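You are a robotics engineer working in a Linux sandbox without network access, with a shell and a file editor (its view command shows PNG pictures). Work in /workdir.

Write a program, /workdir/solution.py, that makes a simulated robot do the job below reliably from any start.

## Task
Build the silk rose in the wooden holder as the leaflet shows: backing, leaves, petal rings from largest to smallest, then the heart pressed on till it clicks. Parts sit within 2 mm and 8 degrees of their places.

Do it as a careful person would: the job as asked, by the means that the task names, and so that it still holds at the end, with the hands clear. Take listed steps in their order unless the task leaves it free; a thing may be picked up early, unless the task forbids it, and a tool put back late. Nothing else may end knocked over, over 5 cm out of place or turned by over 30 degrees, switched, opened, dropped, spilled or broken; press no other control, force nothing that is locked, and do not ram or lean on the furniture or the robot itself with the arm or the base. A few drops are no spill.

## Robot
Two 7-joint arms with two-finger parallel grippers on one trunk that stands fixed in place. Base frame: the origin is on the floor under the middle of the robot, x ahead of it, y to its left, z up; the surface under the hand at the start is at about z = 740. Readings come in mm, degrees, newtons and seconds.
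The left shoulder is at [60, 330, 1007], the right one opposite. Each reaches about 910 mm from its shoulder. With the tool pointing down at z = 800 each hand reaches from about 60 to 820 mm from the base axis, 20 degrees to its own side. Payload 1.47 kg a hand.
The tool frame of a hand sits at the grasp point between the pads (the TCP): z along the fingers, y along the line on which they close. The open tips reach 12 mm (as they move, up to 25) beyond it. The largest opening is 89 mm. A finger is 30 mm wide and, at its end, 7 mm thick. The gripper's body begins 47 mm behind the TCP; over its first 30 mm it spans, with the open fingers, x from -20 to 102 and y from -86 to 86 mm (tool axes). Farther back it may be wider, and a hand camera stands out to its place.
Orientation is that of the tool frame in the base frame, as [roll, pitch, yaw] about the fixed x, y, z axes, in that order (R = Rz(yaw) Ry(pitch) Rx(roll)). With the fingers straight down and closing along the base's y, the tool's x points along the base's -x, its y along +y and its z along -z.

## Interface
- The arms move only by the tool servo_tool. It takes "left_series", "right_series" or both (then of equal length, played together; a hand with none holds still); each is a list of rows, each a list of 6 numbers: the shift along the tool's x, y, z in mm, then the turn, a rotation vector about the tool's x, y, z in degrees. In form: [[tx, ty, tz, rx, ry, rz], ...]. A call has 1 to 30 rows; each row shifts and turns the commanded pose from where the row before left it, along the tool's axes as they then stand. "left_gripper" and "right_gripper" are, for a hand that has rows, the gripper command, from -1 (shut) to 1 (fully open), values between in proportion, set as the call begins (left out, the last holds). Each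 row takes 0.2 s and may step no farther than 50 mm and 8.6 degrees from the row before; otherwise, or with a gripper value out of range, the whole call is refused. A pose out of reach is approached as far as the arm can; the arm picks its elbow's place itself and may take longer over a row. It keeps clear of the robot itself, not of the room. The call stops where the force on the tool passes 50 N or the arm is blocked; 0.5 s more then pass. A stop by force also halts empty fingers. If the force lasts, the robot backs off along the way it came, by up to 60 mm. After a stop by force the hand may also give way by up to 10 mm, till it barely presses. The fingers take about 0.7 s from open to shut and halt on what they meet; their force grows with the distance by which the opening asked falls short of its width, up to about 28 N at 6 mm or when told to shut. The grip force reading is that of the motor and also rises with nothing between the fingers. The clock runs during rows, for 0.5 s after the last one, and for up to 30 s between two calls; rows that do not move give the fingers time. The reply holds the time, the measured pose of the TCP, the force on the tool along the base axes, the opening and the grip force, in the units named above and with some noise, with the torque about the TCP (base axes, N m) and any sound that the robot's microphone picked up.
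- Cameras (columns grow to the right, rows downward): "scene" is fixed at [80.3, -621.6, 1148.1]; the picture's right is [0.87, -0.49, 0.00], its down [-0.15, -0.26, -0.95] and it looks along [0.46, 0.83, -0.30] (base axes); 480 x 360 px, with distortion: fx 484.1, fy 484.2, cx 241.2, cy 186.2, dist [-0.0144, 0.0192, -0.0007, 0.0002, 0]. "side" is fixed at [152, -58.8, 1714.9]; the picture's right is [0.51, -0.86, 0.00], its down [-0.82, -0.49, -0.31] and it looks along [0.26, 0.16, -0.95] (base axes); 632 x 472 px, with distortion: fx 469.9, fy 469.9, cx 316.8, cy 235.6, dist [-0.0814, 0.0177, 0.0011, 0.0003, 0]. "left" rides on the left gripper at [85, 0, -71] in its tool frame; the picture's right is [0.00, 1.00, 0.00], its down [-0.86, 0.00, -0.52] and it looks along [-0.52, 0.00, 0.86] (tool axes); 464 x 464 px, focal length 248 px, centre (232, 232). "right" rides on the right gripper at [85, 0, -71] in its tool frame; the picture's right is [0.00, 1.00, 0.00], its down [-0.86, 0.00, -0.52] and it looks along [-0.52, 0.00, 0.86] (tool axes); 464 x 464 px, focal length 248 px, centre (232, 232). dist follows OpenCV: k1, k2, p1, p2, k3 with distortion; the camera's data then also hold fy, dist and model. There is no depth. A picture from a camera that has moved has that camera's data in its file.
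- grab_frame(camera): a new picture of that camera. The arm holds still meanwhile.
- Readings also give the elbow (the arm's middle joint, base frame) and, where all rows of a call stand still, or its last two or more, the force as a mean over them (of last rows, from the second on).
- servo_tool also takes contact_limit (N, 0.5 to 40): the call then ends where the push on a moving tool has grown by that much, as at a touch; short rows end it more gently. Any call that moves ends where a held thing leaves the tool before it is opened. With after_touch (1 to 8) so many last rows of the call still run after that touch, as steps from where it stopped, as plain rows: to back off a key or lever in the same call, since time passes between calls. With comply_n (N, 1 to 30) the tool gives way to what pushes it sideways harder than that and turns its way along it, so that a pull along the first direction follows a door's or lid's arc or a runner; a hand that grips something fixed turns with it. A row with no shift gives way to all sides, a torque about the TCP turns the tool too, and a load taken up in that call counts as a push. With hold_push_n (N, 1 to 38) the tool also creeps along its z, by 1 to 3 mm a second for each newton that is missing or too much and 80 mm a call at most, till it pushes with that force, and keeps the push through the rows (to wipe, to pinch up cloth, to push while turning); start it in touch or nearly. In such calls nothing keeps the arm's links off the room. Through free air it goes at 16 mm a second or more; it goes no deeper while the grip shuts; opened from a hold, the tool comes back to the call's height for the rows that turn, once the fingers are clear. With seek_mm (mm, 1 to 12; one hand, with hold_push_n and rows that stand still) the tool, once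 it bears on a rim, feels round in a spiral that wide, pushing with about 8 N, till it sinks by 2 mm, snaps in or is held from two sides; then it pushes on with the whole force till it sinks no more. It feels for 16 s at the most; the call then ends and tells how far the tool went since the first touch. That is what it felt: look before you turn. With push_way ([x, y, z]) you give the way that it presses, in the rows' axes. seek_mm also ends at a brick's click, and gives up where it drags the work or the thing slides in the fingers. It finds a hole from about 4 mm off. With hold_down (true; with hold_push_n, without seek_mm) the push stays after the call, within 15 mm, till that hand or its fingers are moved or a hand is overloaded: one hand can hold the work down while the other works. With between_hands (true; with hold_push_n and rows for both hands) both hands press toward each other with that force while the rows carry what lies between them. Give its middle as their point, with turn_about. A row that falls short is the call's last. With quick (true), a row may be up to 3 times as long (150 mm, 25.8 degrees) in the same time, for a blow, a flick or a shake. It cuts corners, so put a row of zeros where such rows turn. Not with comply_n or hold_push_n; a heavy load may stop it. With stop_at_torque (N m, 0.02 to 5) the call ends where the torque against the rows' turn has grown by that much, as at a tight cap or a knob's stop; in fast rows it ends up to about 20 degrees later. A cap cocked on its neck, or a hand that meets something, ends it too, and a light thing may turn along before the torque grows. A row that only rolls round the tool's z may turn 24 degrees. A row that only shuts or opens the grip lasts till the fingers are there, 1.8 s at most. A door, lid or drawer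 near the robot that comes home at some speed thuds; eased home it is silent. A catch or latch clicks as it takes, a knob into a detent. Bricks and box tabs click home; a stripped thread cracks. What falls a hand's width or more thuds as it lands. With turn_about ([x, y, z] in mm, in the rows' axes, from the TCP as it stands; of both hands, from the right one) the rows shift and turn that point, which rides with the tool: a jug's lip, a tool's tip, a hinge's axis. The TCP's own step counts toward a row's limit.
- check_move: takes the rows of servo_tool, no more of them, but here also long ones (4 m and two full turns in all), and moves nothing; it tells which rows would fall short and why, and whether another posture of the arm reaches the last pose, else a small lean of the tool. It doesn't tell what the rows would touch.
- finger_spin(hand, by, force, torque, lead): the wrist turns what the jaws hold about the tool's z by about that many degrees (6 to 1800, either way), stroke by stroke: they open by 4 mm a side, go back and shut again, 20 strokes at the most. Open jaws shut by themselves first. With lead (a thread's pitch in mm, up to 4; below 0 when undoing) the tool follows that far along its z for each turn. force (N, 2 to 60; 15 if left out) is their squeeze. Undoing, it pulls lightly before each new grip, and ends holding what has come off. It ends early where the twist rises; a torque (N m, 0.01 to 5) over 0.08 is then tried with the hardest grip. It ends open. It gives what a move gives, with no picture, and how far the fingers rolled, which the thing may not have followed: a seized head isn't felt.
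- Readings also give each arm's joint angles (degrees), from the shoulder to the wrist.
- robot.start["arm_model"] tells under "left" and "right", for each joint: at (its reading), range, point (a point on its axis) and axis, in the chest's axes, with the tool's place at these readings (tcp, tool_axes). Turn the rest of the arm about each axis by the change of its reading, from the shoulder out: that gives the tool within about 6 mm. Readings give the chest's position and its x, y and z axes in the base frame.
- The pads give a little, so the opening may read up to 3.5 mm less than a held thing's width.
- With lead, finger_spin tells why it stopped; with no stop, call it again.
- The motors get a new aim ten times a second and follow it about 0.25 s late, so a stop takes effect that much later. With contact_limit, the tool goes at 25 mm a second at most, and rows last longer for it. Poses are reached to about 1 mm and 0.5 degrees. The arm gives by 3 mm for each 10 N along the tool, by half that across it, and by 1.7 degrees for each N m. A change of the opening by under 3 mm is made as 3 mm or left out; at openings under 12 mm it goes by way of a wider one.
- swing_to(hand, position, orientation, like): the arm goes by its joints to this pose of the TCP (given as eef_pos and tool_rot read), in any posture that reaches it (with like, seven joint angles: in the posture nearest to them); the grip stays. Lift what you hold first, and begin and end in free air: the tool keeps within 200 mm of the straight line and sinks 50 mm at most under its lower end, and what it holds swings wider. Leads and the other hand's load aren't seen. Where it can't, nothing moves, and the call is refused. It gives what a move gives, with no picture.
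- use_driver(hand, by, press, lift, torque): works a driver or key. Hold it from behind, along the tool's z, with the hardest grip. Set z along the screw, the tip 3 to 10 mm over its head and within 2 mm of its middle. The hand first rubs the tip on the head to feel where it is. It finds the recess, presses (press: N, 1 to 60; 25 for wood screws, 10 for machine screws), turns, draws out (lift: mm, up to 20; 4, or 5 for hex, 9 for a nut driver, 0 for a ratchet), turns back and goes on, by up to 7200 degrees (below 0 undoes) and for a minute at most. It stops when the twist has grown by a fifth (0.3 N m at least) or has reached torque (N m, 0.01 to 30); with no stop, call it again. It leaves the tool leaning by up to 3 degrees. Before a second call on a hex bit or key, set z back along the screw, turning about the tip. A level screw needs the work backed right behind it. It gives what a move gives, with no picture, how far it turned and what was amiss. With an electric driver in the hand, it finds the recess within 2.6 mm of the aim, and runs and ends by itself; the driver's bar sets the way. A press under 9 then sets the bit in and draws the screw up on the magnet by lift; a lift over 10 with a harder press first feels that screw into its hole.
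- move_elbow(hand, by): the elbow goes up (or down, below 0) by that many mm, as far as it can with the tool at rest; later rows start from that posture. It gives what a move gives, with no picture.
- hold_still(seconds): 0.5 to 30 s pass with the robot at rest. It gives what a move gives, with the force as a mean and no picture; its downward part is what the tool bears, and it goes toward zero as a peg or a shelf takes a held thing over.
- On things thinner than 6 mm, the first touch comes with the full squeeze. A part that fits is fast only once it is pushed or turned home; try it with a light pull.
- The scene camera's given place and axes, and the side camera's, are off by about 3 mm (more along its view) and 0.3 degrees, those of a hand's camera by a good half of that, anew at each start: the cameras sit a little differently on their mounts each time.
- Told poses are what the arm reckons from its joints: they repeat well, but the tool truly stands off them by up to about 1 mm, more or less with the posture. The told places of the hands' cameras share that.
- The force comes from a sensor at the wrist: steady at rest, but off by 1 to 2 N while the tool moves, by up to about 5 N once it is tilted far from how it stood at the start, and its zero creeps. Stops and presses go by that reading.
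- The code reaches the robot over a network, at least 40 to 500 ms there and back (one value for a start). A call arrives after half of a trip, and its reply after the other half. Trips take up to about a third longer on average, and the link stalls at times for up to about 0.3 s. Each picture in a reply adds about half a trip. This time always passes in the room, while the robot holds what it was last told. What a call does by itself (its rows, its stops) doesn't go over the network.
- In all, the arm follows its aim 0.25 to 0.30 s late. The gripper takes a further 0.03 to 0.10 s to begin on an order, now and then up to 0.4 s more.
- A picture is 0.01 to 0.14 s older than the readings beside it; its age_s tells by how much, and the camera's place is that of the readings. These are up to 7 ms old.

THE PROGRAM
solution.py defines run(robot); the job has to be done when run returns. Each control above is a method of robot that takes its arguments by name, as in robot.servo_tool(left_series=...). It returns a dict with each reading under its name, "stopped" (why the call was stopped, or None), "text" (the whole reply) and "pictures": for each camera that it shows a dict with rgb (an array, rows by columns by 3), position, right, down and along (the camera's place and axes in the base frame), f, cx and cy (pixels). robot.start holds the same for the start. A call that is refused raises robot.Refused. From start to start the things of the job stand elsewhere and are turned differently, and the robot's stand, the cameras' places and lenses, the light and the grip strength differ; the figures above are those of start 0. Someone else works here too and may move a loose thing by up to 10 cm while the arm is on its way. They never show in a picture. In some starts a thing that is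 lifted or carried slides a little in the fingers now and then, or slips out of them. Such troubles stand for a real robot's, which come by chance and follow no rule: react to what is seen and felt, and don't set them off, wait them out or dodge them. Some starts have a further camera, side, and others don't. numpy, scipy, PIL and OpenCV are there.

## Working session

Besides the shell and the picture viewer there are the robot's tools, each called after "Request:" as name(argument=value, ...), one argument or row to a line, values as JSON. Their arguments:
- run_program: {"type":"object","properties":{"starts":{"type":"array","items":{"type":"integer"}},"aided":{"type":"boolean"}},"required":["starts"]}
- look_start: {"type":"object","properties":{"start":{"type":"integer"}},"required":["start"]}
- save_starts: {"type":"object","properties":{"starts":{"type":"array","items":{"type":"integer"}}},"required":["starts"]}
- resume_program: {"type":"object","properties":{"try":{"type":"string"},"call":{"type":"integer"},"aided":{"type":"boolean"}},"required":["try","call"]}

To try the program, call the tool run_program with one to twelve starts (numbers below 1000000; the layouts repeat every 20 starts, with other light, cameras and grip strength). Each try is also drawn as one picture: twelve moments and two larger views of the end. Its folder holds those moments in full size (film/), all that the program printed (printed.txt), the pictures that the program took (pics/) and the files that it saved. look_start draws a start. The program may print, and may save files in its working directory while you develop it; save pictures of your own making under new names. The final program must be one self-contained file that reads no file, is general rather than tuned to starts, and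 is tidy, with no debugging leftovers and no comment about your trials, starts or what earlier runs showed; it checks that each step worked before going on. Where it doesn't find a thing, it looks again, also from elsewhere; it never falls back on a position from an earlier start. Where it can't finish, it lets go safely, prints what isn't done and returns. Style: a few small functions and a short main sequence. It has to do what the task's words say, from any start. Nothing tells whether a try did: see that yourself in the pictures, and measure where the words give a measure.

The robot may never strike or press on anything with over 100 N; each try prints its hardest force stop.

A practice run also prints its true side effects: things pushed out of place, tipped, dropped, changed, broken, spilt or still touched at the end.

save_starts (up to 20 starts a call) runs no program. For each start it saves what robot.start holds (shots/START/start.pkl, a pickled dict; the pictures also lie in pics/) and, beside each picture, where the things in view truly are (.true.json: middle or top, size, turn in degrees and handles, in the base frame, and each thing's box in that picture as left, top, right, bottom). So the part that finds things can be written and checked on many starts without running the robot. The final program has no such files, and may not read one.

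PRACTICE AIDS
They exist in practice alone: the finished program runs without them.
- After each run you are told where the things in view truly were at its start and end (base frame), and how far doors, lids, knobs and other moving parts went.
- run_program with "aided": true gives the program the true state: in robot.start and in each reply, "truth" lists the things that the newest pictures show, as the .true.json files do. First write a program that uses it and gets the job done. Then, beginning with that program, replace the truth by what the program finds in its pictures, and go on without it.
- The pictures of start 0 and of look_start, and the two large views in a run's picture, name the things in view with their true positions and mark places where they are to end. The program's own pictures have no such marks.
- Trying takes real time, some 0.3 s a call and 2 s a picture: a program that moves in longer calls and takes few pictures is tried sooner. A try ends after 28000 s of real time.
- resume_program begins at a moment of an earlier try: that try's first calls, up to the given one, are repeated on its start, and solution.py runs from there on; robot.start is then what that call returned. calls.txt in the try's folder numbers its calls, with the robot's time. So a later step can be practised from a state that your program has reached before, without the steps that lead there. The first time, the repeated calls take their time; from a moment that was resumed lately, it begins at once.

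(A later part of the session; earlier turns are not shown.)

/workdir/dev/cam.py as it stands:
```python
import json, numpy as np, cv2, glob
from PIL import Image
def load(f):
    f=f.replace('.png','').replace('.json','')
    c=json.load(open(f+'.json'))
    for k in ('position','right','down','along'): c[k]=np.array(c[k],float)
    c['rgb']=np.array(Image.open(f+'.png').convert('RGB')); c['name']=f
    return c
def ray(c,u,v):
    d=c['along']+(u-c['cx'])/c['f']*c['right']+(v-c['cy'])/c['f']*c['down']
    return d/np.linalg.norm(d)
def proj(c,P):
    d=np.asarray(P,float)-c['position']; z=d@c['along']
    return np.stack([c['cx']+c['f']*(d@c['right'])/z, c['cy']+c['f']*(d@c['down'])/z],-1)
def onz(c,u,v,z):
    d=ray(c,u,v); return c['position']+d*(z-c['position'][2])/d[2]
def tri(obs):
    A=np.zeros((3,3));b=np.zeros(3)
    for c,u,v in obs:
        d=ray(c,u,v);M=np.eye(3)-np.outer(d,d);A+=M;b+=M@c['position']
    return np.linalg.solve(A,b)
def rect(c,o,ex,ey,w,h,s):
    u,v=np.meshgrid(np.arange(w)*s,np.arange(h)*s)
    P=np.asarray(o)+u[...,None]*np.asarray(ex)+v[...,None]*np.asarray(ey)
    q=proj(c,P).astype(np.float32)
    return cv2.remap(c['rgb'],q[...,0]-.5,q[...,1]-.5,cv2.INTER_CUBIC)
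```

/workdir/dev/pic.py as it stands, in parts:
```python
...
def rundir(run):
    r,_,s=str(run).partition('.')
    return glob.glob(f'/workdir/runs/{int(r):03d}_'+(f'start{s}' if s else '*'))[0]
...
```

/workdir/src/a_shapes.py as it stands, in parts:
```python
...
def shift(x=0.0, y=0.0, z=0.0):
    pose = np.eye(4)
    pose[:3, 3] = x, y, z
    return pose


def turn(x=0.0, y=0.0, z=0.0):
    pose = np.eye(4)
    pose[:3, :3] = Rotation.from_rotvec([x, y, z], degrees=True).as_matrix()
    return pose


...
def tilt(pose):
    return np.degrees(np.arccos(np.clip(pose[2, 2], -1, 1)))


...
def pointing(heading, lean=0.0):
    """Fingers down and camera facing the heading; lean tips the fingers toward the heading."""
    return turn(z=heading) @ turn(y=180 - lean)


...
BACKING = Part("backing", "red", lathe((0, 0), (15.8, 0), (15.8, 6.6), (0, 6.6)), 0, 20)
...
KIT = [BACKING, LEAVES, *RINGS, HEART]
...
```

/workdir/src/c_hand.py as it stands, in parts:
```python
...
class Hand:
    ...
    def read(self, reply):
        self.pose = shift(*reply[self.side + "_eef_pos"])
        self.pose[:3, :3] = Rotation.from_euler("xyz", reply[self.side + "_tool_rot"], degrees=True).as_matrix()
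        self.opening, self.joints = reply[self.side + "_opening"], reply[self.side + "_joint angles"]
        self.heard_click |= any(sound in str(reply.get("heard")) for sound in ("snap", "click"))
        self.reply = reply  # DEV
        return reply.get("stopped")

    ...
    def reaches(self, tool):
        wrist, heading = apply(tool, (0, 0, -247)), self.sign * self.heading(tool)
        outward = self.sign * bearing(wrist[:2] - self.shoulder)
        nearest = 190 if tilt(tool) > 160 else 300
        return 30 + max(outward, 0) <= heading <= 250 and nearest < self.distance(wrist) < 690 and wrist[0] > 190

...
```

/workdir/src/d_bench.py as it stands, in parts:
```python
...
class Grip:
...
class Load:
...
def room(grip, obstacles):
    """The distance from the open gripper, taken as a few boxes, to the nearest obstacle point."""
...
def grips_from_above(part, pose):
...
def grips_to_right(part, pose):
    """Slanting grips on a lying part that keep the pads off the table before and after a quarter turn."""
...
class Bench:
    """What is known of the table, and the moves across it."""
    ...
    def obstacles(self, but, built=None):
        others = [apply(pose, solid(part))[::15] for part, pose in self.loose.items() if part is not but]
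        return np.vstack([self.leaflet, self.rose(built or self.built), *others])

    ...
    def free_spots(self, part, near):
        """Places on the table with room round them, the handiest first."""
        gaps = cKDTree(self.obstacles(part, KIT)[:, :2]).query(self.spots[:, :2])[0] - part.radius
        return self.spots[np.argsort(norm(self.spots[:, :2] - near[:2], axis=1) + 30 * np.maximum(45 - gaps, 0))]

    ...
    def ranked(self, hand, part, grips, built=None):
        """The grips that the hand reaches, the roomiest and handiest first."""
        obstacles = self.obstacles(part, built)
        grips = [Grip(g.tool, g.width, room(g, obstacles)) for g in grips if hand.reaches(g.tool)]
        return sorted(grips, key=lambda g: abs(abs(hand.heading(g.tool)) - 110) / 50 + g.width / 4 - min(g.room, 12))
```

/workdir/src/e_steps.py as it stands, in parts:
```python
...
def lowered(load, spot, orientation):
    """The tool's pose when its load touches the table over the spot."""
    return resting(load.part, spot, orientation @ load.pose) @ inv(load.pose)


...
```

```bash
cd /workdir && cat src/e_steps.py src/z_dev.py
```

```text
# ---------------------------------------------------------------- the steps

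def find_holder(bench):
    for hand in bench.hands:
        hand.unwind()
    for views in chain([[hand.first_view for hand in bench.hands]], bench.overviews()):
        for view in views:
            for pose in identify([view], [HOLDER]).values():
                bench.holder = shift(*pose[:2, 3], TABLE)
                LOG("holder", PS(bench.holder), SCORES[HOLDER], [h.joints for h in bench.hands])  # DEV
                return
    raise Retry("the holder was not found")


def calibrate(bench, hand):
    """Finds where the camera sits on the hand, from views of the holder with the wrist turned."""
    holder, shots = bench.holder, []
    for heading, ahead in ((90, 60), (45, 0), (135, 0), (225, 0)):
        goal = holder @ shift(z=85) @ pointing(heading * hand.sign) @ shift(x=-ahead)
        hand.go(goal) if shots else bench.travel(hand, goal)
        shots.append((hand.look(), hand.pose[:3, :3]))
    for reach in (10, 8, 6, 4, 3, 2, 2):
        rows = []
        for view, axes in shots:
            points, normals, gaps, _ = edges(view, HOLDER, holder, reach)
            slope = pull(view, points, normals)
            rows.append(np.c_[slope[:, :2], -slope @ axes, gaps] / np.hypot(1, 2 * gaps / reach)[:, None])
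        step = np.linalg.lstsq(np.vstack(rows)[:, :5], np.vstack(rows)[:, 5], rcond=None)[0]
        holder, hand.mount = shift(*step[:2]) @ holder, hand.mount + step[2:]
        for view, axes in shots:
            view.camera[:3, 3] += axes @ step[2:]
    views = [view for view, _ in shots]
    if match(views, HOLDER, holder) < 0.4:
        hand.mount = np.zeros(3)
        raise Retry("the holder was not seen well enough")
    bench.holder = square_to_tabs(views, holder)
    LOG("cal", hand.side, hand.mount, PS(bench.holder), "%.2f" % match(views, HOLDER, holder))  # DEV


def inspect(bench, hand, part):
    """Looks at a loose part closely from two sides."""
    middle = apply(bench.loose[part], part.middle)
    grips = bench.ranked(hand, part, grips_from_above(BACKING, shift(*middle)))
    if not grips:
        raise Retry(f"the {part.name} is out of reach")
    across = [g for g in grips if abs(hand.heading(g.tool) - hand.heading(grips[0].tool)) > 80]
    views = []
    for grip in across[:1] + grips[:1]:
        bench.travel(hand, placed(grip.tool, (*grip.tool[:2, 3], TRAVEL)), opening=WIDE)
        views.append(hand.look())
    near = [p for p, at in bench.loose.items() if norm((at - bench.loose[part])[:2, 3]) < 120]
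    found = identify(views, near, [(part.colour, middle, 2 * part.radius)])
    if part not in found:
        raise Retry(f"the {part.name} is no longer where it was")
    LOG(part.name, PS(found[part]), "%.2f" % SCORES[part], "moved %.0f" % norm((found[part] - bench.loose[part])[:2, 3]), TR(part))  # DEV
    bench.loose.update(found)


def confirm(hand, part, pose):
    if vacated(hand.look(), part, pose):
        raise Retry(f"the {part.name} has moved")


def take(bench, hand, part, grips):
    """Takes the part with the best of the grips and lifts it off the table."""
    pose, grips = bench.loose[part], bench.ranked(hand, part, grips)
    if not grips or grips[0].room < -2:
        raise Retry(f"there is no room to grip the {part.name}")
    grip = grips[0]
    bench.travel(hand, placed(grip.tool, (*grip.tool[:2, 3], TRAVEL)), opening=grip.opening)
    hand.settle(shift(z=25) @ grip.tool, within=0.8)
    confirm(hand, part, pose)
    if hand.move(grip.tool, step=5, contact_limit=4) and (hand.pose - grip.tool)[2, 3] > 3:
        raise Retry(f"the fingers met something on the way to the {part.name}")
    confirm(hand, part, pose)
    hand.load = Load(part, inv(hand.pose) @ pose, grip.width)
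    hand.grip(0)
    LOG("  grip", hand.side, "head %.0f room %.0f width %.1f" % (hand.heading(grip.tool), grip.room, grip.width), hand.opening)  # DEV
    if not hand.holds():
        release(hand)
        raise Retry(f"the fingers missed the {part.name}")
    hand.load.width = hand.opening
    del bench.loose[part]
    hand.go(shift(z=20) @ hand.pose, step=10)


def release(hand):
    """Opens the fingers a little and draws them straight up."""
    hand.load = None
    hand.grip(hand.opening + 10)
    hand.move(shift(z=30) @ hand.pose, step=15)


def watch_load(hand):
    """Sees how the part sits in the fingers; gives the view."""
    view, load = hand.look(), hand.load
    pose = fit([view], load.part, hand.pose @ load.pose, (5, 3, 3, 5, 5, 30), (10, 10, 8, 6, 4, 4, 3, 3, 2, 2))
    LOG("  held", PS(inv(hand.pose @ load.pose) @ pose), "%.2f" % match([view], load.part, pose), hand.opening, PS(pose), TR(load.part))  # DEV
    if not hand.holds() or match([view], load.part, pose) < 0.3:
        raise Retry(f"the {load.part.name} has slipped")
    load.pose = inv(hand.pose) @ pose
    return view


def lay_down(bench, hand, tools):
    """Sets the load on the table with the first of the tool poses that is in reach and has room."""
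    load = hand.load
    obstacles = bench.obstacles(load.part)
    tool = next((t for t in tools if hand.reaches(t) and room(Grip(t, load.width), obstacles) > 15), None)
    if tool is None:
        raise Retry(f"there is no room to put the {load.part.name} down")
    bench.carry(hand, shift(z=20) @ tool)
    hand.move(shift(z=-4) @ tool, step=2, contact_limit=3)
    LOG("  laid", PS(hand.pose @ load.pose), "head %.0f" % hand.heading(tool), (hand.pose - tool)[2, 3].round(1))  # DEV
    bench.loose[load.part] = hand.pose @ load.pose
    release(hand)


def lowered(load, spot, orientation):
    """The tool's pose when its load touches the table over the spot."""
    return resting(load.part, spot, orientation @ load.pose) @ inv(load.pose)


def put_aside(bench, hand, near):
    lay_down(bench, hand, (lowered(hand.load, spot, hand.pose) for spot in bench.free_spots(hand.load.part, near)))


def clear_away(bench, part):
    """Moves a part aside if the growing rose would cover it or keep the fingers from it."""
    hand = bench.hand_for(part)
    pose = bench.loose[part]
    gap = cKDTree(bench.rose(KIT)[:, :2]).query(apply(pose, part.points[::15])[:, :2])[0].min()
    grips = bench.ranked(hand, part, grips_from_above(part, pose), KIT)
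    if gap < 12 or gap < 60 and grips and grips[0].room < 8:
        LOG("clear away", part.name, round(gap))  # DEV
        inspect(bench, hand, part)
        take(bench, hand, part, grips_from_above(part, bench.loose[part]))
        put_aside(bench, hand, pose[:3, 3])


def stand_up(bench, hand, part):
    """Stands a lying part on its foot; where the arm can't get at it so, lays it more handily."""
    pose = bench.loose[part]
    spots = bench.free_spots(part, pose[:3, 3])
    grips = [grip for grip in bench.ranked(hand, part, grips_to_right(part, pose)) if grip.room > 10]
    if grips:
        take(bench, hand, part, grips)
        lean = min(range(-58, 39), key=lambda lean: tilt(pointing(0, lean) @ hand.load.pose))
        ways = [(spot, pointing(hand.sign * heading, lean)) for spot in spots for heading in (110, 60, 160)]
    else:
        take(bench, hand, part, grips_from_above(part, pose))
        ways = [(spot, pointing(hand.sign * heading)) for spot in spots for heading in (130, 80, 180, 40, 230)]
        ways = (way for way in ways if any(g.room > 30 for g in bench.ranked(hand, part, grips_to_right(
            part, resting(part, way[0], way[1] @ hand.load.pose)))))
    lay_down(bench, hand, (lowered(hand.load, *way) for way in ways))


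def fetch(bench, part):
    """Gives a hand that holds the part upright and reaches the holder."""
    for _ in range(6):
        hand = bench.hand_for(part)
        inspect(bench, hand, part)
        if tilt(bench.loose[part]) > 30:
            stand_up(bench, hand, part)
            continue
        take(bench, hand, part, grips_from_above(part, bench.loose[part]))
        if hand.distance(bench.holder[:3, 3]) < REACH:
            return hand
        put_aside(bench, hand, apply(bench.holder, (-150, 0, 0)))
    raise Retry(f"the {part.name} does not stay upright")


def aim(bench, hand):
    """The tool pose that has the load in its place, from one picture of both the load and the holder."""
    part = hand.load.part
    count = part.fold if part.fold > 1 else 12
    seat = min((bench.seat(part) @ turn(z=360 * k / count) for k in range(count)),
               key=lambda seat: abs(hand.heading(seat @ inv(hand.load.pose)) - 110 * hand.sign))
    over = pointing(hand.heading(seat @ inv(hand.load.pose)))
    bench.carry(hand, shift(*seat[:2, 3], TRAVEL) @ over @ shift(x=-CAMERA[0] - 20 * (part is LEAVES)))
    view = watch_load(hand)
    if part is BACKING:
        seat[:2, 3] = fit([view], HOLDER, bench.holder, (3, 3, 0.01, 0.01, 0.01, 0.01))[:2, 3]
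    else:
        seat[:2, 3] = find_post(view, apply(bench.holder, (0, 0, RECESS + POST)))[:2]
    LOG("  aim", (seat - bench.holder)[:2, 3])  # DEV
    tool = seat @ inv(hand.load.pose)
    if tilt(tool) < 170:
        raise Retry(f"the {part.name} sits askew in the fingers")
    return tool


def lower(hand, tool, spread):
    """Lowers the load at the aim, then round about it; tells whether it has gone in."""
    entry = 3 if hand.load.part is BACKING else POST - hand.load.part.seat  # where a miss would stop it
    for x, y, z in [(0, 0, entry + 4), *polar(spread, np.radians([0, 180, 60, 240, 120, 300]), entry + 4)]:
        hand.settle(shift(x, y, z) @ tool)
        hand.move(shift(z=-z) @ hand.pose, step=2, contact_limit=3)
        LOG("  lowered", (hand.pose - tool)[:3, 3], "entry", entry, hand.reply[hand.side + "_force"])  # DEV
        if not hand.holds():
            raise Retry(f"the {hand.load.part.name} has slipped")
        if (hand.pose - tool)[2, 3] < max(entry / 2, entry - 4):
            return True
    return False


def check_seat(bench, hand, part):
    """Sees from above that the part is on the post; gives how far it is turned from its place."""
    bench.travel(hand, shift(*bench.centre, TRAVEL) @ pointing(hand.heading(hand.pose)) @ shift(x=-CAMERA[0]))
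    view, seat = hand.look(), bench.seat(part)
    LOG("    after", TR(part))  # DEV
    seat[:2, 3] = find_post(view, apply(bench.holder, (0, 0, RECESS + POST)))[:2]
    return find_rim(view, part, seat)


def turn_back(bench, hand, tool, angle):
    """Pinches a part that has spun on the post since it was let go at that pose, and turns it back."""
    spun = bench.holder @ turn(z=angle) @ inv(bench.holder) @ tool
    bench.travel(hand, shift(z=15) @ spun)
    hand.settle(shift(z=15) @ spun)
    hand.move(spun, step=2, contact_limit=2)
    hand.grip(0)
    LOG("  turn back", angle, hand.opening, (hand.pose - spun)[:3, 3])  # DEV
    hand.move(hand.pose @ inv(spun) @ tool)
    release(hand)


def set_on(bench, hand):
    """Brings the load into the recess or over the post and lets go; gives the tool's pose there."""
    for spread in (1.2, 1.8, 2.6):
        tool = aim(bench, hand)
        hand.go(placed(tool, (*tool[:2, 3], TRAVEL)))
        if lower(hand, tool, spread):
            hand.look(); LOG("   ", TR(hand.load.part))  # DEV
            tool = shift(z=0.5) @ hand.pose
            hand.move(tool)
            release(hand)
            return tool
    raise Retry(f"the {hand.load.part.name} does not go into its place")


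def mount(bench, part):
    if part in bench.loose:
        hand = fetch(bench, part)
        tool = set_on(bench, hand)
    else:  # it may have slipped into its place
        hand, tool = min(bench.hands, key=lambda hand: hand.distance(bench.centre)), None
    if part is HEART:
        press_heart(bench, hand)
    else:
        angle = check_seat(bench, hand, part)
        if abs(angle) > 4 and tool is not None:
            turn_back(bench, hand, tool, angle)
            check_seat(bench, hand, part)
    bench.built.append(part)


def press_heart(bench, hand):
    """Presses ever harder till the heart clicks, and undoes the arm's sideways give as it goes."""
    top = bench.seat(HEART) @ shift(z=33 + fingertips(0)) @ pointing(110 * hand.sign)
    bench.travel(hand, shift(z=20) @ top, opening=0)
    hand.settle(shift(z=20) @ top)
    hand.move(shift(z=-25) @ hand.pose, step=1, contact_limit=2)
    touch = hand.pose
    force = 0  # DEV
    if abs(touch[2, 3] - top[2, 3]) > 4:
        raise Retry("the heart does not stand on the post")
    for force in range(5, 39, 3):
        rows = [[*(inv(hand.pose) @ touch)[:2, 3], 0, 0, 0, 0], *np.zeros((4, 6))]
        hand.servo(rows, hold_push_n=force, hold_down=True)
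        if any(each.heard_click for each in bench.hands):
            LOG("pressed", force, (touch - top)[:3, 3], (hand.pose - top)[:3, 3])  # DEV
            return
    raise Retry("the heart has not clicked")


def free_hands(bench):
    """Puts down what is held and takes both hands up and aside."""
    for hand in bench.hands:
        if hand.load and hand.opening > 2:
            put_aside(bench, hand, hand.pose[:3, 3])
        hand.load = None
    for hand in bench.hands:
        bench.park(hand)


def persist(step, bench, *args):
    """Does the step; after any trouble it looks the table over and begins the step anew."""
    for attempt in range(8):
        try:
            if attempt:
                free_hands(bench)
                bench.survey()
            if not attempt: SAVE(bench)  # DEV
            step(bench, *args)
            return True
        except (Retry, bench.robot.Refused) as trouble:
            print(f"{step.__name__}: {trouble}")
            LOG("RETRY", step.__name__, trouble)  # DEV
    return False


def run(robot):
    robot = Spy(robot)  # DEV
    bench = Bench(robot)
    built = (persist(find_holder, bench)
             and all(persist(calibrate, bench, hand) for hand in bench.hands)
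             and persist(Bench.survey, bench)
             and all(persist(clear_away, bench, part) for part in RINGS + [HEART])
             and all(persist(mount, bench, part) for part in KIT))
    if not built:
        print("Not done:", ", ".join(part.name for part in KIT if part not in bench.built))
    if not persist(free_hands, bench):
        print("Not done: taking the hands clear")
    LOG("DONE", built)  # DEV
SCORES = {}  # DEV
LEVEL = 1  # DEV
TRUTH = {}  # DEV
import sys; OUT = sys.stdout  # DEV
def LOG(*a, level=1):  # DEV
    if level <= LEVEL: print("[%d]" % Spy.n, *a, file=OUT, flush=True)  # DEV
np.set_printoptions(suppress=True, precision=1, linewidth=200)  # DEV
class Spy:  # DEV
    n = 0  # DEV
    def __init__(s, r): s.r, s.start, s.Refused = r, r.start, r.Refused; globals()["OUT"] = open("log.txt", "w")  # DEV
    def __getattr__(s, name):  # DEV
        def call(**kw):  # DEV
            Spy.n += 1  # DEV
            rep = getattr(s.r, name)(**kw)  # DEV
            for t in rep.get("truth") or []: TRUTH[t["name"]] = (t["centre"], t["yaw"], t["tilt"], t["foot_top_z"])  # DEV
            extra = [l for l in rep["text"].split("\n") if not l.startswith(("time", "left", "right", "chest", "taken"))]  # DEV
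            extra = [e[:110] for e in extra if "as much as was asked" not in e]  # DEV
            if extra: LOG("   !", extra)  # DEV
            return rep  # DEV
        return call  # DEV
def TR(p): return [v for k, v in TRUTH.items() if k == p.name or k.endswith(" " + p.name)]  # DEV
def PS(T): return "%s yaw %.1f tilt %.1f" % (T[:3, 3], bearing(T[:, 0]), tilt(T))  # DEV
def SAVE(bench):  # DEV
    import pickle  # DEV
    pickle.dump(dict(holder=bench.holder, centre=bench.centre, leaflet=bench.leaflet, spots=bench.spots, loose={p.name: a for p, a in bench.loose.items()}, built=[p.name for p in bench.built], hands=[(h.gain, h.mount) for h in bench.hands]), open("state_%d.pkl" % Spy.n, "wb"))  # DEV
```

```bash
cd /workdir && ls runs | tail -12 && cat runs/013_start11/log.txt | cut -c1-260
```

```text
012_start6
012_start7
012_start8
012_start9
013_start10
013_start11
013_start12
013_start13
013_start14
013_start15
013_start4
013_start8
[0] holder [513.7  97.9 740. ] yaw 0.0 tilt 0.0 0.8014568630117576 [[38.0, -19.7, -14.7, 118.2, -5.0, 81.0, -155.2], [113.0, -35.8, -88.7, 104.8, -36.7, 78.7, -147.1]]
[10] cal left [-2.7  0.8  2.1] [516.2  99.2 740. ] yaw 1.0 tilt 0.0 0.79
[20] cal right [-1.6  0.5  3.3] [516.2  99.9 740. ] yaw 0.0 tilt 0.0 0.87
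[33] survey missing [] low 0.82 leaflet [605.2 -12.1 740.  631.7 415.9 740. ] 331
[33] clear away smallest petal ring 0
[38] smallest petal ring [553.9 167.7 740.9] yaw 40.1 tilt 0.2 0.83 moved 1 [([555.0, 169.0, 753.0], -67.0, 0, [740.0, 767.0])]
[44]   grip left head 130 room 14 width 31.5 31.6
[47]   laid [516.4 209.6 740.8] yaw 40.1 tilt 0.3 head 130 -1.5
[49] clear away heart 0
[53] heart [574.  115.5 748.7] yaw -0.9 tilt 90.0 0.87 moved 1 [([566.0, 103.0, 750.0], -123.0, 92, [739.0, 761.0])]
[59]   grip left head 56 room 1 width 17.8 20.0
[62]   laid [524.6   2.1 747.9] yaw -0.9 tilt 90.0 head 56 -0.6
[69] backing [478.2 -98.4 739.6] yaw -0.5 tilt 0.0 0.88 moved 1 [([479.0, -98.0, 760.0], 151.0, 0, [740.0, 779.0])]
[75]   grip right head -120 room 35 width 5.4 4.8
[77]    ! ['stopped in row 8 (right hand): the held thing left the tool; the commanded pose is now the measured one']
[77] short [ 3.  -1.7 -1.1] [ 0. -0.  0.] [473.7  26.3 875. ] -120.002969964182 [74.4, 24.3, -38.2, 106.9, 18.0, 55.0, -31.8]
[77] RETRY mount the right hand did not arrive: stopped in row 8 (right hand): the held thing left the tool; the commanded pose is now the measured one
[88] survey missing [] low 0.75 leaflet [605.  -12.1 740.  631.7 415.9 740. ] 329
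[92] backing [471.1 -11.5 757.2] yaw 4.2 tilt 117.7 0.75 moved 0 [([456.0, -6.0, 749.0], -77.0, 115, [721.0, 778.0])]
[98]   grip right head -197 room 19 width 32.6 31.2
[99] RETRY mount there is no room to put the backing down
[101]   laid [459.2 -71.2 757.7] yaw 4.7 tilt 117.7 head -197 0.6
[116] survey missing [] low 0.80 leaflet [605.1 -14.1 740.  631.6 415.9 740. ] 340
[120] backing [457.9 -74.6 756.6] yaw -23.2 tilt 117.8 0.78 moved 1 [([443.0, -68.0, 749.0], -70.0, 115, [722.0, 777.0])]
[126]   grip right head -202 room 24 width 32.6 31.6
[127] RETRY mount there is no room to put the backing down
[129]   laid [458.3 -70.9 756.6] yaw -23.2 tilt 117.8 head -202 -0.5
[142] survey missing [] low 0.75 leaflet [605.  -12.1 740.  631.5 415.9 740. ] 332
[146] backing [459.1 -68.8 756.9] yaw -22.1 tilt 117.7 0.78 moved 1 [([444.0, -63.0, 749.0], -75.0, 115, [721.0, 778.0])]
[152]   grip right head -199 room 22 width 32.6 31.2
[153] RETRY mount there is no room to put the backing down
[155]   laid [459.4 -70.5 758.9] yaw -22.1 tilt 117.7 head -199 1.9
[170] survey missing [] low 0.78 leaflet [604.9 -14.1 740.  631.6 415.9 740. ] 339
[177] backing [459.1 -71.  756.9] yaw -20.8 tilt 117.5 0.75 moved 1 [([444.0, -65.0, 749.0], -77.0, 115, [721.0, 778.0])]
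[186]   grip right head -198 room 24 width 32.6 31.2
[187] RETRY mount there is no room to put the backing down
[189]   laid [459.2 -71.4 756.8] yaw -20.8 tilt 117.5 head -198 -0.2
[202] survey missing [] low 0.80 leaflet [605.1 -14.1 740.  631.3 415.9 740. ] 339
[206] backing [459.1 -71.2 756.7] yaw -18.8 tilt 117.4 0.75 moved 1 [([444.0, -66.0, 749.0], -77.0, 115, [721.0, 778.0])]
[213]   grip right head -198 room 24 width 32.6 31.2
[214] RETRY mount there is no room to put the backing down
[216]   laid [459.4 -69.7 756.7] yaw -18.8 tilt 117.5 head -199 -0.4
[228] survey missing [] low 0.78 leaflet [605.4 -14.1 740.  631.6 415.9 740. ] 331
[232] backing [459.5 -69.6 757. ] yaw -34.6 tilt 117.4 0.76 moved 1 [([444.0, -64.0, 749.0], -77.0, 115, [721.0, 778.0])]
[238]   grip right head -198 room 23 width 32.6 31.2
[239] RETRY mount there is no room to put the backing down
[241]   laid [459.4 -70.4 757.2] yaw -34.6 tilt 117.4 head -198 0.1
[254] survey missing [] low 0.79 leaflet [605.2 -12.1 740.  631.9 415.9 740. ] 311
[258] backing [458.7 -69.5 757.3] yaw -20.1 tilt 117.3 0.72 moved 0 [([444.0, -64.0, 749.0], -76.0, 115, [721.0, 778.0])]
[265]   grip right head -198 room 23 width 32.6 31.2
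[266] RETRY mount there is no room to put the backing down
[268]   laid [458.7 -71.  757.1] yaw -20.1 tilt 117.3 head -198 0.0
[271] DONE False
```

```bash
cd /workdir && cat runs/013_start10/log.txt | cut -c1-260
```

```text
[0] holder [416.7 -50.1 740. ] yaw 0.0 tilt 0.0 0.854052478726002 [[49.6, -15.4, -10.9, 111.5, -2.9, 83.5, -140.6], [77.0, -37.4, -44.8, 124.7, -25.5, 84.4, -138.6]]
[10] cal left [-1.5 -0.9  3.2] [417.4 -49.6 740. ] yaw 0.5 tilt 0.0 0.79
[20] cal right [1.4 1.8 2.4] [418.1 -49.4 740. ] yaw 0.0 tilt 0.0 0.84
[31] survey missing [] low 0.78 leaflet [ 555.4 -265.4  740.   568.1   72.6  740. ] 342
[31] clear away large petal ring 0
[35] large petal ring [332.7 -26.9 739.9] yaw -25.8 tilt 0.3 0.91 moved 1 [([332.0, -27.0, 752.0], 146.0, 0, [740.0, 763.0])]
[42]   grip right head -152 room 14 width 72.3 73.2
[45]   laid [298.1  21.1 740.4] yaw -25.8 tilt 0.3 head -152 0.4
[47] clear away small petal ring 8
[51] small petal ring [ 467.9 -126.3  739.2] yaw 38.0 tilt 0.2 0.91 moved 0 [([467.0, -127.0, 754.0], -72.0, 0, [740.0, 768.0])]
[58]   grip right head -97 room 20 width 39.5 40.0
[61]   laid [ 398.5 -159.6  739.3] yaw 38.5 tilt 0.1 head -97 -0.7
[63] clear away heart 0
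[67] heart [471.1  -6.5 748.6] yaw -130.6 tilt 90.0 0.86 moved 1 [([454.0, -11.0, 750.0], -167.0, 92, [739.0, 761.0])]
[73]   grip right head -169 room 5 width 17.8 19.6
[76]   laid [472.8  63.9 748. ] yaw -47.1 tilt 90.1 head -168 -0.4
[84] backing [276.  276.7 739.5] yaw -0.4 tilt 0.0 0.88 moved 1 [([275.0, 276.0, 760.0], 20.0, 0, [740.0, 779.0])]
[90]   grip left head 120 room 82 width 5.4 4.8
[93]   held [-0.2  0.3  0.6] yaw -0.9 tilt 0.3 0.83 4.8 [375.3  23.8 830. ] yaw -1.2 tilt 0.4 [([375.0, 23.0, 850.0], 18.0, 0, [830.0, 870.0])]
[93]   aim [-0.3 -0.2]
[103]   lowered [-0.4 -0.2  2.5] entry 3 [-0.3, 0.4, 0.1]
[109]   lowered [0.8 0.1 3.7] entry 3 [-0.1, 0.2, 0.2]
[111]   lowered [-0.4  0.2  0.1] entry 3 [0.5, 0.3, 0.0]
[112]     [([417.0, -50.0, 785.0], 20.0, 1, [765.0, 805.0])]
[117]     after [([417.0, -50.0, 785.0], 19.0, 0, [765.0, 805.0])]
[117]   post area 113
[117]   rim 0.143 0
[121] leaf collar [397.2 156.5 739.4] yaw 56.7 tilt 0.1 0.92 moved 1 [([381.0, 157.0, 747.0], -93.0, 0, [740.0, 755.0])]
[127]   grip left head 57 room 43 width 30.9 28.8
[130]   held [-0.3  0.7  0.6] yaw 0.8 tilt 0.3 0.77 28.8 [454.7  13.9 848.7] yaw 60.7 tilt 0.1 [([439.0, 13.0, 856.0], -89.0, 0, [848.0, 864.0])]
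[130]   post area 200
[130]   aim [0.2 0.7]
[141]   lowered [-0.   0.5  0. ] entry 31.5 [0.2, 0.3, 0.5]
[142]     [([403.0, -49.0, 780.0], -90.0, 0, [773.0, 788.0])]
[147]     after [([403.0, -49.0, 780.0], -90.0, 0, [773.0, 788.0])]
[147]   post area 218
[147]   rim 0.092 0
[152] largest petal ring [ 389.4 -287.   738.6] yaw 53.5 tilt 0.7 0.85 moved 1 [([388.0, -289.0, 750.0], -5.0, 0, [740.0, 759.0])]
[158]   grip right head -109 room 38 width 84.0 84.0
[161]   held [ 0.9 -0.1 -0.2] yaw 0.4 tilt 1.3 0.60 84.0 [ 370.8 -118.2  853.9] yaw 39.7 tilt 1.6 [([369.0, -120.0, 864.0], -18.0, 1, [854.0, 874.0])]
[161]   post area 188
[161]   aim [0.6 0.1]
[168]   lowered [0.4 0.4 0.2] entry 28.5 [0.4, 0.2, -0.1]
[169]     [([418.0, -51.0, 787.0], -19.0, 1, [776.0, 798.0])]
[174]     after [([416.0, -50.0, 786.0], -18.0, 0, [776.0, 795.0])]
[174]   post area 44
[174]   rim 0.208 1
[179] large petal ring [297.6  20.4 739.5] yaw 46.0 tilt 0.1 0.89 moved 1 [([298.0, 20.0, 752.0], 146.0, 0, [740.0, 763.0])]
[185]   grip left head 100 room 27 width 72.3 72.4
[188]   held [-0.1  0.1  1. ] yaw -1.0 tilt 1.1 0.60 72.4 [434.4  33.8 847.4] yaw 25.3 tilt 1.1 [([435.0, 34.0, 859.0], 126.0, 1, [847.0, 871.0])]
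[188]   post area 58
[188]   aim [-0.8  0.3]
[194]   lowered [-0.4 -0.5  6.7] entry 25.5 [0.2, 0.1, 0.4]
[195]     [([417.0, -50.0, 797.0], 127.0, 1, [785.0, 809.0])]
[200]     after [([418.0, -49.0, 791.0], 127.0, 0, [779.0, 803.0])]
[200]   post area 60
[200]   rim 0.122 1
[205] medium petal ring [ 306.2 -165.   739.8] yaw 50.9 tilt 0.1 0.91 moved 1 [([305.0, -165.0, 753.0], -50.0, 0, [740.0, 766.0])]
[211]   grip right head -111 room 15 width 62.1 62.4
[214]   held [ 0.8 -0.1  0.9] yaw 0.4 tilt 1.3 0.75 62.4 [ 433.4 -132.5  842. ] yaw 83.2 tilt 0.8 [([433.0, -133.0, 854.0], -18.0, 0, [841.0, 867.0])]
[214]   post area 47
[214]   aim [-0.3 -0.1]
[218]   lowered [0.4 0.2 7. ] entry 22.5 [0.2, 0.6, 0.0]
[219]     [([418.0, -50.0, 801.0], -18.0, 1, [787.0, 815.0])]
[224]     after [([417.0, -50.0, 795.0], -17.0, 0, [782.0, 808.0])]
[224]   post area 52
[224]   rim 0.253 1
[229] smallish petal ring [522.8 253.4 739.2] yaw 9.7 tilt 0.4 0.86 moved 1 [([522.0, 253.0, 754.0], 138.0, 0, [740.0, 768.0])]
[235]   grip left head 145 room 74 width 49.9 50.4
[238]   held [ 0.1 -0.8  0.9] yaw -4.6 tilt 1.3 0.81 50.4 [407.8  33.3 836.3] yaw -42.4 tilt 1.8 [([408.0, 34.0, 850.0], 89.0, 1, [835.0, 864.0])]
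[238]   post area 61
[238]   aim [ 0.1 -0.4]
[247]   lowered [-0.7 -0.1  8.5] entry 19.5 [-0.3, -0.2, 0.7]
[248]     [([419.0, -50.0, 809.0], 92.0, 5, [792.0, 826.0])]
[253]     after [([418.0, -50.0, 799.0], 92.0, 0, [785.0, 813.0])]
[253]   post area 57
[253]   rim 0.229 1
[258] small petal ring [ 399.  -159.9  739.2] yaw 38.2 tilt 0.1 0.91 moved 0 [([398.0, -161.0, 754.0], -72.0, 0, [740.0, 768.0])]
[264]   grip right head -97 room 14 width 39.5 40.0
[267]   held [ 1.3  0.  -0.2] yaw -0.8 tilt 1.0 0.82 40.0 [ 382.8 -125.9  832.7] yaw 19.2 tilt 0.9 [([381.0, -127.0, 847.0], -90.0, 0, [833.0, 861.0])]
[267]   post area 50
[267]   aim [0.2 0.4]
[278]   lowered [0.8 0.2 6.7] entry 16.5 [0.4, 0.0, 0.3]
[279]     [([417.0, -50.0, 809.0], -90.0, 1, [795.0, 824.0])]
[284]     after [([416.0, -50.0, 802.0], -84.0, 0, [788.0, 816.0])]
[284]   post area 49
[284]   rim 0.279 6
[288]   turn back 6 7.2 [-0.1  2.7  5.1]
[293]     after [([417.0, -50.0, 802.0], -98.0, 0, [788.0, 816.0])]
[293]   post area 45
[293]   rim 0.276 -8
[297] smallest petal ring [ 464.3 -199.8  740.7] yaw 3.9 tilt 0.2 0.79 moved 1 [([464.0, -201.0, 753.0], 15.0, 0, [740.0, 767.0])]
[303]   grip right head -86 room 24 width 31.5 32.0
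[306]   held [ 0.5  1.2 -0.1] yaw -0.5 tilt 0.6 0.84 32.0 [ 443.4 -129.6  831.8] yaw 17.7 tilt 0.6 [([443.0, -132.0, 844.0], 29.0, 0, [831.0, 858.0])]
[306]   post area 44
[306]   aim [ 0.3 -0.5]
[309]   lowered [0.1 0.8 7. ] entry 13.5 [0.3, 0.6, 0.0]
[310]     [([419.0, -51.0, 810.0], 30.0, 1, [797.0, 824.0])]
[315]     after [([418.0, -51.0, 805.0], 29.0, 0, [791.0, 818.0])]
[315]   post area 43
[315]   rim 0.285 2
[320] heart [470.7  66.7 748.3] yaw 13.5 tilt 90.1 0.89 moved 1 [([455.0, 62.0, 750.0], 115.0, 92, [738.0, 763.0])]
[326]   grip left head 103 room 18 width 30.5 32.0
[329]   laid [449.4 150.1 748. ] yaw -82.2 tilt 89.9 head 130 -0.4
[335] heart [450.5 151.2 748.1] yaw -90.2 tilt 90.0 0.88 moved 2 [([438.0, 140.0, 750.0], 140.0, 92, [737.0, 763.0])]
[343]   grip left head 41 room 32 width 17.7 19.6
[346]   laid [458.8 159.6 740.5] yaw -70.2 tilt 0.2 head 110 0.5
[352] heart [457.2 162.8 739.4] yaw -10.3 tilt 0.2 0.83 moved 4 [([457.0, 163.0, 756.0], 126.0, 0, [740.0, 772.0])]
[358]   grip left head 110 room 48 width 17.5 19.2
[361]   held [0.7 0.1 0.2] yaw -2.2 tilt 1.0 0.70 19.2 [376.2  24.4 829.5] yaw -2.1 tilt 1.2 [([376.0, 25.0, 846.0], 136.0, 1, [830.0, 862.0])]
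[361]   post area 55
[361]   aim [-0.3 -0.5]
[366]   lowered [-0.2 -0.9  2.5] entry 8.5 [0.7, -0.1, 0.8]
[367]     [([417.0, -51.0, 815.0], 138.0, 1, [799.0, 831.0])]
[375]    ! ['heard: snap']
[375] pressed 8 [ 0.2 -0.3  0.9] [ 0.7 -0.9 -0.7]
[376] DONE True
```

```bash
cd /workdir && tail -22 runs/013_start15/log.txt | cut -c1-260; cat dev/ed.py dev/resume.py dev/t2.py dev/pic.py
```

```text
[258]   aim [-0.5 -0.7]
[269]   lowered [0.6 0.3 7.7] entry 13.5 [0.6, 0.9, 1.0]
[270]     [([516.0, 0.0, 811.0], 151.0, 1, [798.0, 825.0])]
[275]     after [([516.0, 0.0, 805.0], 150.0, 0, [791.0, 818.0])]
[275]   post area 37
[275]   rim 0.289 3
[279] heart [ 390.5 -369.4  748.9] yaw 112.4 tilt 90.0 0.88 moved 0 [([404.0, -361.0, 750.0], 26.0, 92, [739.0, 761.0])]
[286]   grip right head -156 room 102 width 17.7 20.0
[290]   laid [ 392.  -368.2  740.6] yaw 70.3 tilt 0.5 head -110 0.6
[296] heart [ 392.5 -370.6  739.7] yaw -20.4 tilt 0.2 0.83 moved 2 [([391.0, -369.0, 756.0], -109.0, 0, [740.0, 772.0])]
[302]   grip right head -110 room 143 width 17.6 20.0
[305]   held [1.5 1.5 0.4] yaw -2.6 tilt 2.0 0.59 20.0 [474.6 -72.4 830.9] yaw -33.2 tilt 2.5 [([473.0, -73.0, 847.0], -120.0, 2, [830.0, 863.0])]
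[305]   post area 39
[305]   aim [-0.4 -0.8]
[312]   lowered [0.1 0.6 3.4] entry 8.5 [0.6, 0.8, 0.9]
[313]     [([516.0, 0.0, 815.0], -117.0, 0, [799.0, 831.0])]
[322]    ! ['heard: snap']
[322] pressed 11 [ 0.3 -0.4  0.4] [ 0.8  0.3 -0.7]
[323] short [ 2.2  0.4 -5.6] [-0.2  0.2 -0.1] [ 400.  -430.4  940. ] -90.0 [-31.7, -20.7, 14.1, 142.5, 5.5, 57.8, -111.3]
[323] RETRY free_hands the right hand did not arrive: out of reach
[332] survey missing [] low 0.00 leaflet [ 630.3 -218.5  740.   656.6  203.2  740. ] 355
[333] DONE True
def sub(f,a,b):
    f='/workdir/src/'+f; s=open(f).read(); assert s.count(a)==1,(f,a,s.count(a)); open(f,'w').write(s.replace(a,b))
def block(f,start,end,new):
    f='/workdir/src/'+f; s=open(f).read(); i=s.index(start); j=s.index(end,i+1) if end else len(s); open(f,'w').write(s[:i]+new+s[j:])
A,B,C,D,E='a_shapes.py','b_vision.py','c_hand.py','d_bench.py','e_steps.py'
# usage: resume.py RUN.START STATECALL body.py  -> builds solution.py whose run restores the bench and runs the body
import sys,pickle,base64,subprocess,textwrap
from pic import rundir
d=pickle.load(open(rundir(sys.argv[1])+f'/state_{sys.argv[2]}.pkl','rb'))
open('/tmp/extra.py','w').write(f'''
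def run(robot):
    import pickle, base64
    robot = Spy(robot); Spy.n = {sys.argv[4] if len(sys.argv)>4 else sys.argv[2]}
    d = pickle.loads(base64.b64decode({base64.b64encode(pickle.dumps(d))!r}))
    names = {{p.name: p for p in KIT}}
    bench = Bench.__new__(Bench); bench.hands = []; bench.robot = robot
    for side, (gain, mnt) in zip(("left", "right"), d.pop("hands")):
        h = Hand.__new__(Hand); h.robot, h.side, h.sign, h.gain, h.mount, h.load = robot, side, 1 if side == "left" else -1, gain, mnt, None
        h.read(robot.start); bench.hands.append(h)
    bench.__dict__.update(d)
    bench.loose = {{names[k]: v for k, v in d["loose"].items()}}; bench.built = [names[k] for k in d["built"]]
'''+textwrap.indent(open(sys.argv[3]).read(),'    '))
subprocess.run(['/workdir/build.sh','/tmp/extra.py'])
# usage: t2.py RUN.START level calls...   -> identify on those pictures
import sys,pickle,glob,time
from t1 import *
import t1
from pic import pics,rundir
def views(run,calls):
    P=pics(run); st=sorted(glob.glob(rundir(run)+'/state_*.pkl'),key=lambda f:int(f.split('_')[-1][:-4]))[-1]
    H=dict(zip(('left','right'),pickle.load(open(st,'rb'))['hands'])); V=[]
    for c in calls:
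        f=P[min(P,key=lambda k:abs(k-c))]; side='left' if 'left' in f else 'right'
        v=mk(load(f[:-4]),H[side][0]); Rc=np.array([[0,-.857,-.515],[1,0,0],[0,-.515,.857]])
        v.tool=v.camera@inv(np.r_[np.c_[Rc,CAMERA],[[0,0,0,1]]]); v.camera[:3,3]+=v.tool[:3,:3]@H[side][1]; v.file=f; V.append(v)
    return V
if __name__=='__main__':
    t1.LEVEL=int(sys.argv[2]); a,b=map(int,sys.argv[3:5]); cs=[c for c in pics(sys.argv[1]) if a<=c<=b]
    V=views(sys.argv[1],cs); t=time.time()
    for p,at in identify(V,KIT).items(): print(p.name,PS(at),apply(at,(0,0,20)),round(bearing(at[:,2])),'%.2f'%SCORES[p])
    print(cs,time.time()-t)
import sys,glob,os
def rundir(run):
    r,_,s=str(run).partition('.')
    return glob.glob(f'/workdir/runs/{int(r):03d}_'+(f'start{s}' if s else '*'))[0]
def pics(run):
    d=rundir(run)
    calls=[int(l.split()[0]) for l in open(d+'/calls.txt') if 'grab_frame' in l]
    fs=sorted([f for f in glob.glob(d+'/pics/*.png') if not os.path.basename(f).startswith('000')],key=lambda f:int(os.path.basename(f).split('_')[0]))
    if len(fs)!=len(calls): print('mismatch',len(fs),len(calls),file=sys.stderr); calls=calls[-len(fs):]
    return dict(zip(calls,fs))
if __name__=='__main__':
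    P=pics(sys.argv[1]); print(*[P[min(P,key=lambda c:abs(c-int(k)))] for k in sys.argv[2:]])
```

```bash
cd /workdir/dev && cat yaw.py; OMP_NUM_THREADS=1 python3 yaw.py ../runs/00[6-9]* ../runs/01* 2>&1 | cut -c1-250; grep -h -A1 "turn back" ../runs/*/log.txt | cut -c1-200
```

```text
import sys,re,glob,os
names=['leaf collar','largest petal ring','large petal ring','medium petal ring','smallish petal ring','small petal ring','smallest petal ring']
per=dict(zip(names,[120,72,72,72,90,90,120]))
for d in sys.argv[1:]:
    f=d+'/log.txt' if os.path.exists(d+'/log.txt') else d+'/printed.txt'
    cur=None; R={}; hy=''
    for l in open(f):
        m=re.match(r'\[\d+\] ([a-z ]+) \[',l)
        if m and m[1] in names+['heart','backing']: cur=m[1]
        if 'cal right' in l: hy=re.search(r'yaw (\S+)',l)[1]
        m=re.search(r'\[\(\[.*?\], (\S+), (\d+),',l)
        if m and cur in per:
            e=round((float(m[1])+90+per[cur]/2)%per[cur]-per[cur]/2)
            if re.match(r'\[\d+\]     \[',l): R[cur]=[e]
            if 'after' in l and cur in R: R[cur].append(e)
    print(os.path.basename(d),'holder',hy,' '.join('%s:%s'%(k[:8].split()[0],'>'.join(map(str,v))) for k,v in R.items()))
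006_start0 holder 0.0 
007_start0 holder 0.0 
008_start0 holder 0.0 leaf:0>0 largest:-2>-1 large:0>0 medium:1>1 smallish:3>7 small:-1>-1 smallest:1>2
009_start0 holder 0.0 leaf:1>1 largest:-1>-2 large:1>0 medium:1>3 smallish:4>7 small:0>-1 smallest:2>1
009_start1 holder 0.0 leaf:0>0 largest:-1>-1 large:1>1 medium:0>1 smallish:3>-1 small:1>1 smallest:0>1
009_start2 holder 0.0 
009_start3 holder 2.0 leaf:2>2 largest:1>2 large:1>2 medium:2>3 smallish:0>2 small:4>3 smallest:4>3
010_start0 holder  
011_start1 holder  
012_start10 holder 0.0 
012_start11 holder 0.0 
012_start12 holder  
012_start2 holder 0.0 leaf:0>0 largest:-1>-1 large:0>0 medium:-1>-1 smallish:3>0 small:1>1 smallest:1>0
012_start4 holder  
012_start5 holder 0.0 leaf:0>0 largest:-1>-1 large:1>1 medium:1>1 smallish:-1>1 small:3>3 smallest:1>0
012_start6 holder -3.0 leaf:-3>-3 largest:-5>-4 large:-4>-3 medium:-3>-2 smallish:-4>-2 small:-4>-4 smallest:-1>-21
012_start7 holder 0.0 leaf:0>0 largest:-1>-1 large:-1>0 medium:0>1 smallish:3>5 small:2>1 smallest:1>0
012_start8 holder 0.0 leaf:0>1 largest:0>0 large:0>-1 medium:-1>0 smallish:2>2 small:2>1 smallest:2>1
012_start9 holder 0.0 leaf:0>0 largest:-2>-2 large:1>0 medium:0>1 smallish:0>1 small:1>1 smallest:3>2
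013_start10 holder 0.0 leaf:0>0 largest:-1>0 large:1>1 medium:0>1 smallish:2>2 small:0>6>-8 smallest:0>-1
013_start11 holder 0.0 
013_start12 holder 0.0 leaf:0>0 largest:-1>-3 large:0>0 medium:1>2 smallish:2>3 small:2>2 smallest:0>0
013_start13 holder -1.0 leaf:-1>-1 largest:-2>-3 large:0>0 medium:-1>1 smallish:-1>1 small:1>2 smallest:0>-1
013_start14 holder -1.0 leaf:-1>-1 largest:-1>-1 large:-1>0 medium:0>-1 smallish:0>1 small:1>-2 smallest:2>0
013_start15 holder -1.0 leaf:-1>-1 largest:-2>0 large:-1>-1 medium:-2>8>-1 smallish:1>2 small:1>1 smallest:1>0
013_start4 holder 0.0 leaf:0>0 largest:-1>-1 large:0>0 medium:0>2 smallish:-1>1 small:2>1 smallest:2>1
013_start8 holder -0.5 leaf:-1>-1 largest:-2>-2 large:-1>-1 medium:-1>0 smallish:2>-2 small:2>2 smallest:3>2
[288]   turn back 6 7.2 [-0.1  2.7  5.1]
[293]     after [([417.0, -50.0, 802.0], -98.0, 0, [788.0, 816.0])]
--
[191]   turn back 10 62.4 [ 0.   0.1 -0.1]
[196]     after [([517.0, 0.0, 795.0], -91.0, 0, [782.0, 808.0])]
```

```bash
cd /workdir/dev && cat t1.py | head -30; ls ../runs/013_start11/ | head -30
```

```text
import sys,time,json,glob,pickle
from cam import load
exec(''.join(open('../src/'+f).read() for f in ['a_shapes.py','b_vision.py','z_dev.py']))
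def mk(c,gain=None):
    T=np.eye(4); T[:3]=np.c_[c['right'],c['down'],c['along'],c['position']]
    v=View(c['rgb'].astype(np.float32),T,c['f'],np.array([c['cx'],c['cy']])-.5)
    if gain is None:
        g=np.stack(np.meshgrid(np.arange(340,520,4),c['position'][1]+np.arange(-100,100,4),[740.]),-1)[:,:,0]
        gain=WOOD/np.median(v.sample(v.project(g)),(0,1))
    v.rgb=(v.rgb*gain).astype(np.float32); v.gain=gain
    return v
if __name__=='__main__':
  for i in map(int,sys.argv[1:]):
    t=time.time()
    V=[mk(load(f'../shots/{i}/pics/000_{s}')) for s in ('left','right')]
    th={}
    for f in glob.glob(f'../shots/{i}/pics/*.true.json'):
        for x in json.load(open(f))['things']: th[x['name']]=x
    F=identify(V,KIT+[HOLDER]); out=[]
    for p in KIT:
        x=[v for k,v in th.items() if k==p.name or k.endswith(' '+p.name)][0]
        if p not in F: out.append(p.name[:8]+' MISSING'); continue
        e=norm(apply(F[p],p.middle)[:2]-x['centre'][:2]); per=360/p.fold
        dy=bearing(F[p][:,2])-x['yaw'] if p is HEART else bearing(F[p][:,0])-(x['yaw']+90+p.phase)
        out.append('%.2f/%.0f/%.0f'%(SCORES[p],e,(dy+per/2)%per-per/2 if p is not BACKING else 0))
    print(i,'%.0fs'%(time.time()-t),F[HOLDER][:2,3].round() if HOLDER in F else None,'%.2f'%SCORES.get(HOLDER,0),*out)
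calls.txt
film
film.png
log.txt
pics
printed.txt
solution.py
state_0.pkl
state_10.pkl
state_20.pkl
state_266.pkl
state_33.pkl
state_49.pkl
state_64.pkl
```

```bash
cd /workdir && sed -n 268,296p runs/013_start10/calls.txt | cut -c1-250
```

```text
268 569.6 s servo_tool
269 571.0 s servo_tool
270 572.2 s servo_tool
271 573.5 s servo_tool
272 574.8 s servo_tool
273 576.3 s servo_tool
274 577.6 s servo_tool
275 578.9 s servo_tool
276 580.1 s servo_tool
277 581.4 s servo_tool
278 584.5 s servo_tool
279 585.1 s grab_frame
280 586.6 s servo_tool
281 588.7 s servo_tool
282 590.4 s servo_tool
283 592.9 s servo_tool
284 593.5 s grab_frame
285 596.5 s servo_tool
286 597.8 s servo_tool
287 600.5 s servo_tool
288 602.8 s servo_tool
289 604.1 s servo_tool
290 606.7 s servo_tool
291 608.5 s servo_tool
292 611.0 s servo_tool
293 611.6 s grab_frame
294 616.6 s servo_tool
295 617.1 s grab_frame
296 621.7 s servo_tool
```

```bash
cd /workdir/dev && cat > fake.py <<'EOF'
import sys,pickle,glob
from pic import rundir
exec(''.join(open('/workdir/src/'+f).read() for f in ['a_shapes.py','b_vision.py','c_hand.py','d_bench.py','e_steps.py','z_dev.py']))
def restore(run,call):
    d=pickle.load(open(rundir(run)+f'/state_{call}.pkl','rb')); d.pop('centre',None)
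    names={p.name:p for p in KIT}
    bench=Bench.__new__(Bench); bench.hands=[]
    for side,(gain,mnt) in zip(("left","right"),d.pop("hands")):
        h=Hand.__new__(Hand); h.side,h.sign,h.gain,h.mount,h.load=side,1 if side=="left" else -1,gain,mnt,None
        h.shoulder=np.array([60,330*h.sign]); h.heard_click=False; bench.hands.append(h)
    bench.__dict__.update(d)
    bench.loose={names[k]:v for k,v in d["loose"].items()}; bench.built=[names[k] for k in d["built"]]
    return bench
EOF
cat > /tmp/t.py <<'EOF'
from fake import *
b=restore('13.11',64); hand=b.hands[1]; part=BACKING
pose=shift(471.1,-11.5,757.2)@turn(z=163)@turn(y=117.7); b.loose[part]=pose
for g in grips_to_right(part,pose): print('right',hand.heading(g.tool),hand.reaches(g.tool),g.width,g.tool[:3,3],room(g,b.obstacles(part)))
g=b.ranked(hand,part,grips_from_above(part,pose))[0]; print(hand.heading(g.tool),g.room,g.width)
g=b.ranked(hand,part,grips_to_right(part,pose))[0]; print(hand.heading(g.tool),g.room,g.width)
load=Load(part,inv(g.tool)@pose,g.width)
lean=min(range(-58,39),key=lambda lean: tilt(pointing(0,lean)@load.pose)); print(lean)
spots=b.free_spots(part,pose[:3,3]); ob=b.obstacles(part)
for heading in (110,60,160,200):
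    T=[lowered(load,s,pointing(-heading,lean)) for s in spots]
    print(heading,sum(hand.reaches(t) for t in T),sum(room(Grip(t,31),ob)>15 for t in T),sum(hand.reaches(t) and room(Grip(t,31),ob)>15 for t in T))
EOF
PYTHONPATH=. OMP_NUM_THREADS=1 python3 /tmp/t.py
```

```text
Traceback (most recent call last):
  File "/tmp/t.py", line 1, in <module>
    from fake import *
  File "/workdir/dev/fake.py", line 3, in <module>
    exec(''.join(open('/workdir/src/'+f).read() for f in ['a_shapes.py','b_vision.py','c_hand.py','d_bench.py','e_steps.py','z_dev.py']))
    ~~~~^^^^^^^^^^^^^^^^^^^^^^^^^^^^^^^^^^^^^^^^^^^^^^^^^^^^^^^^^^^^^^^^^^^^^^^^^^^^^^^^^^^^^^^^^^^^^^^^^^^^^^^^^^^^^^^^^^^^^^^^^^^^^^^^^
  File "<string>", line 9, in <module>
ModuleNotFoundError: No module named 'cv2'
```

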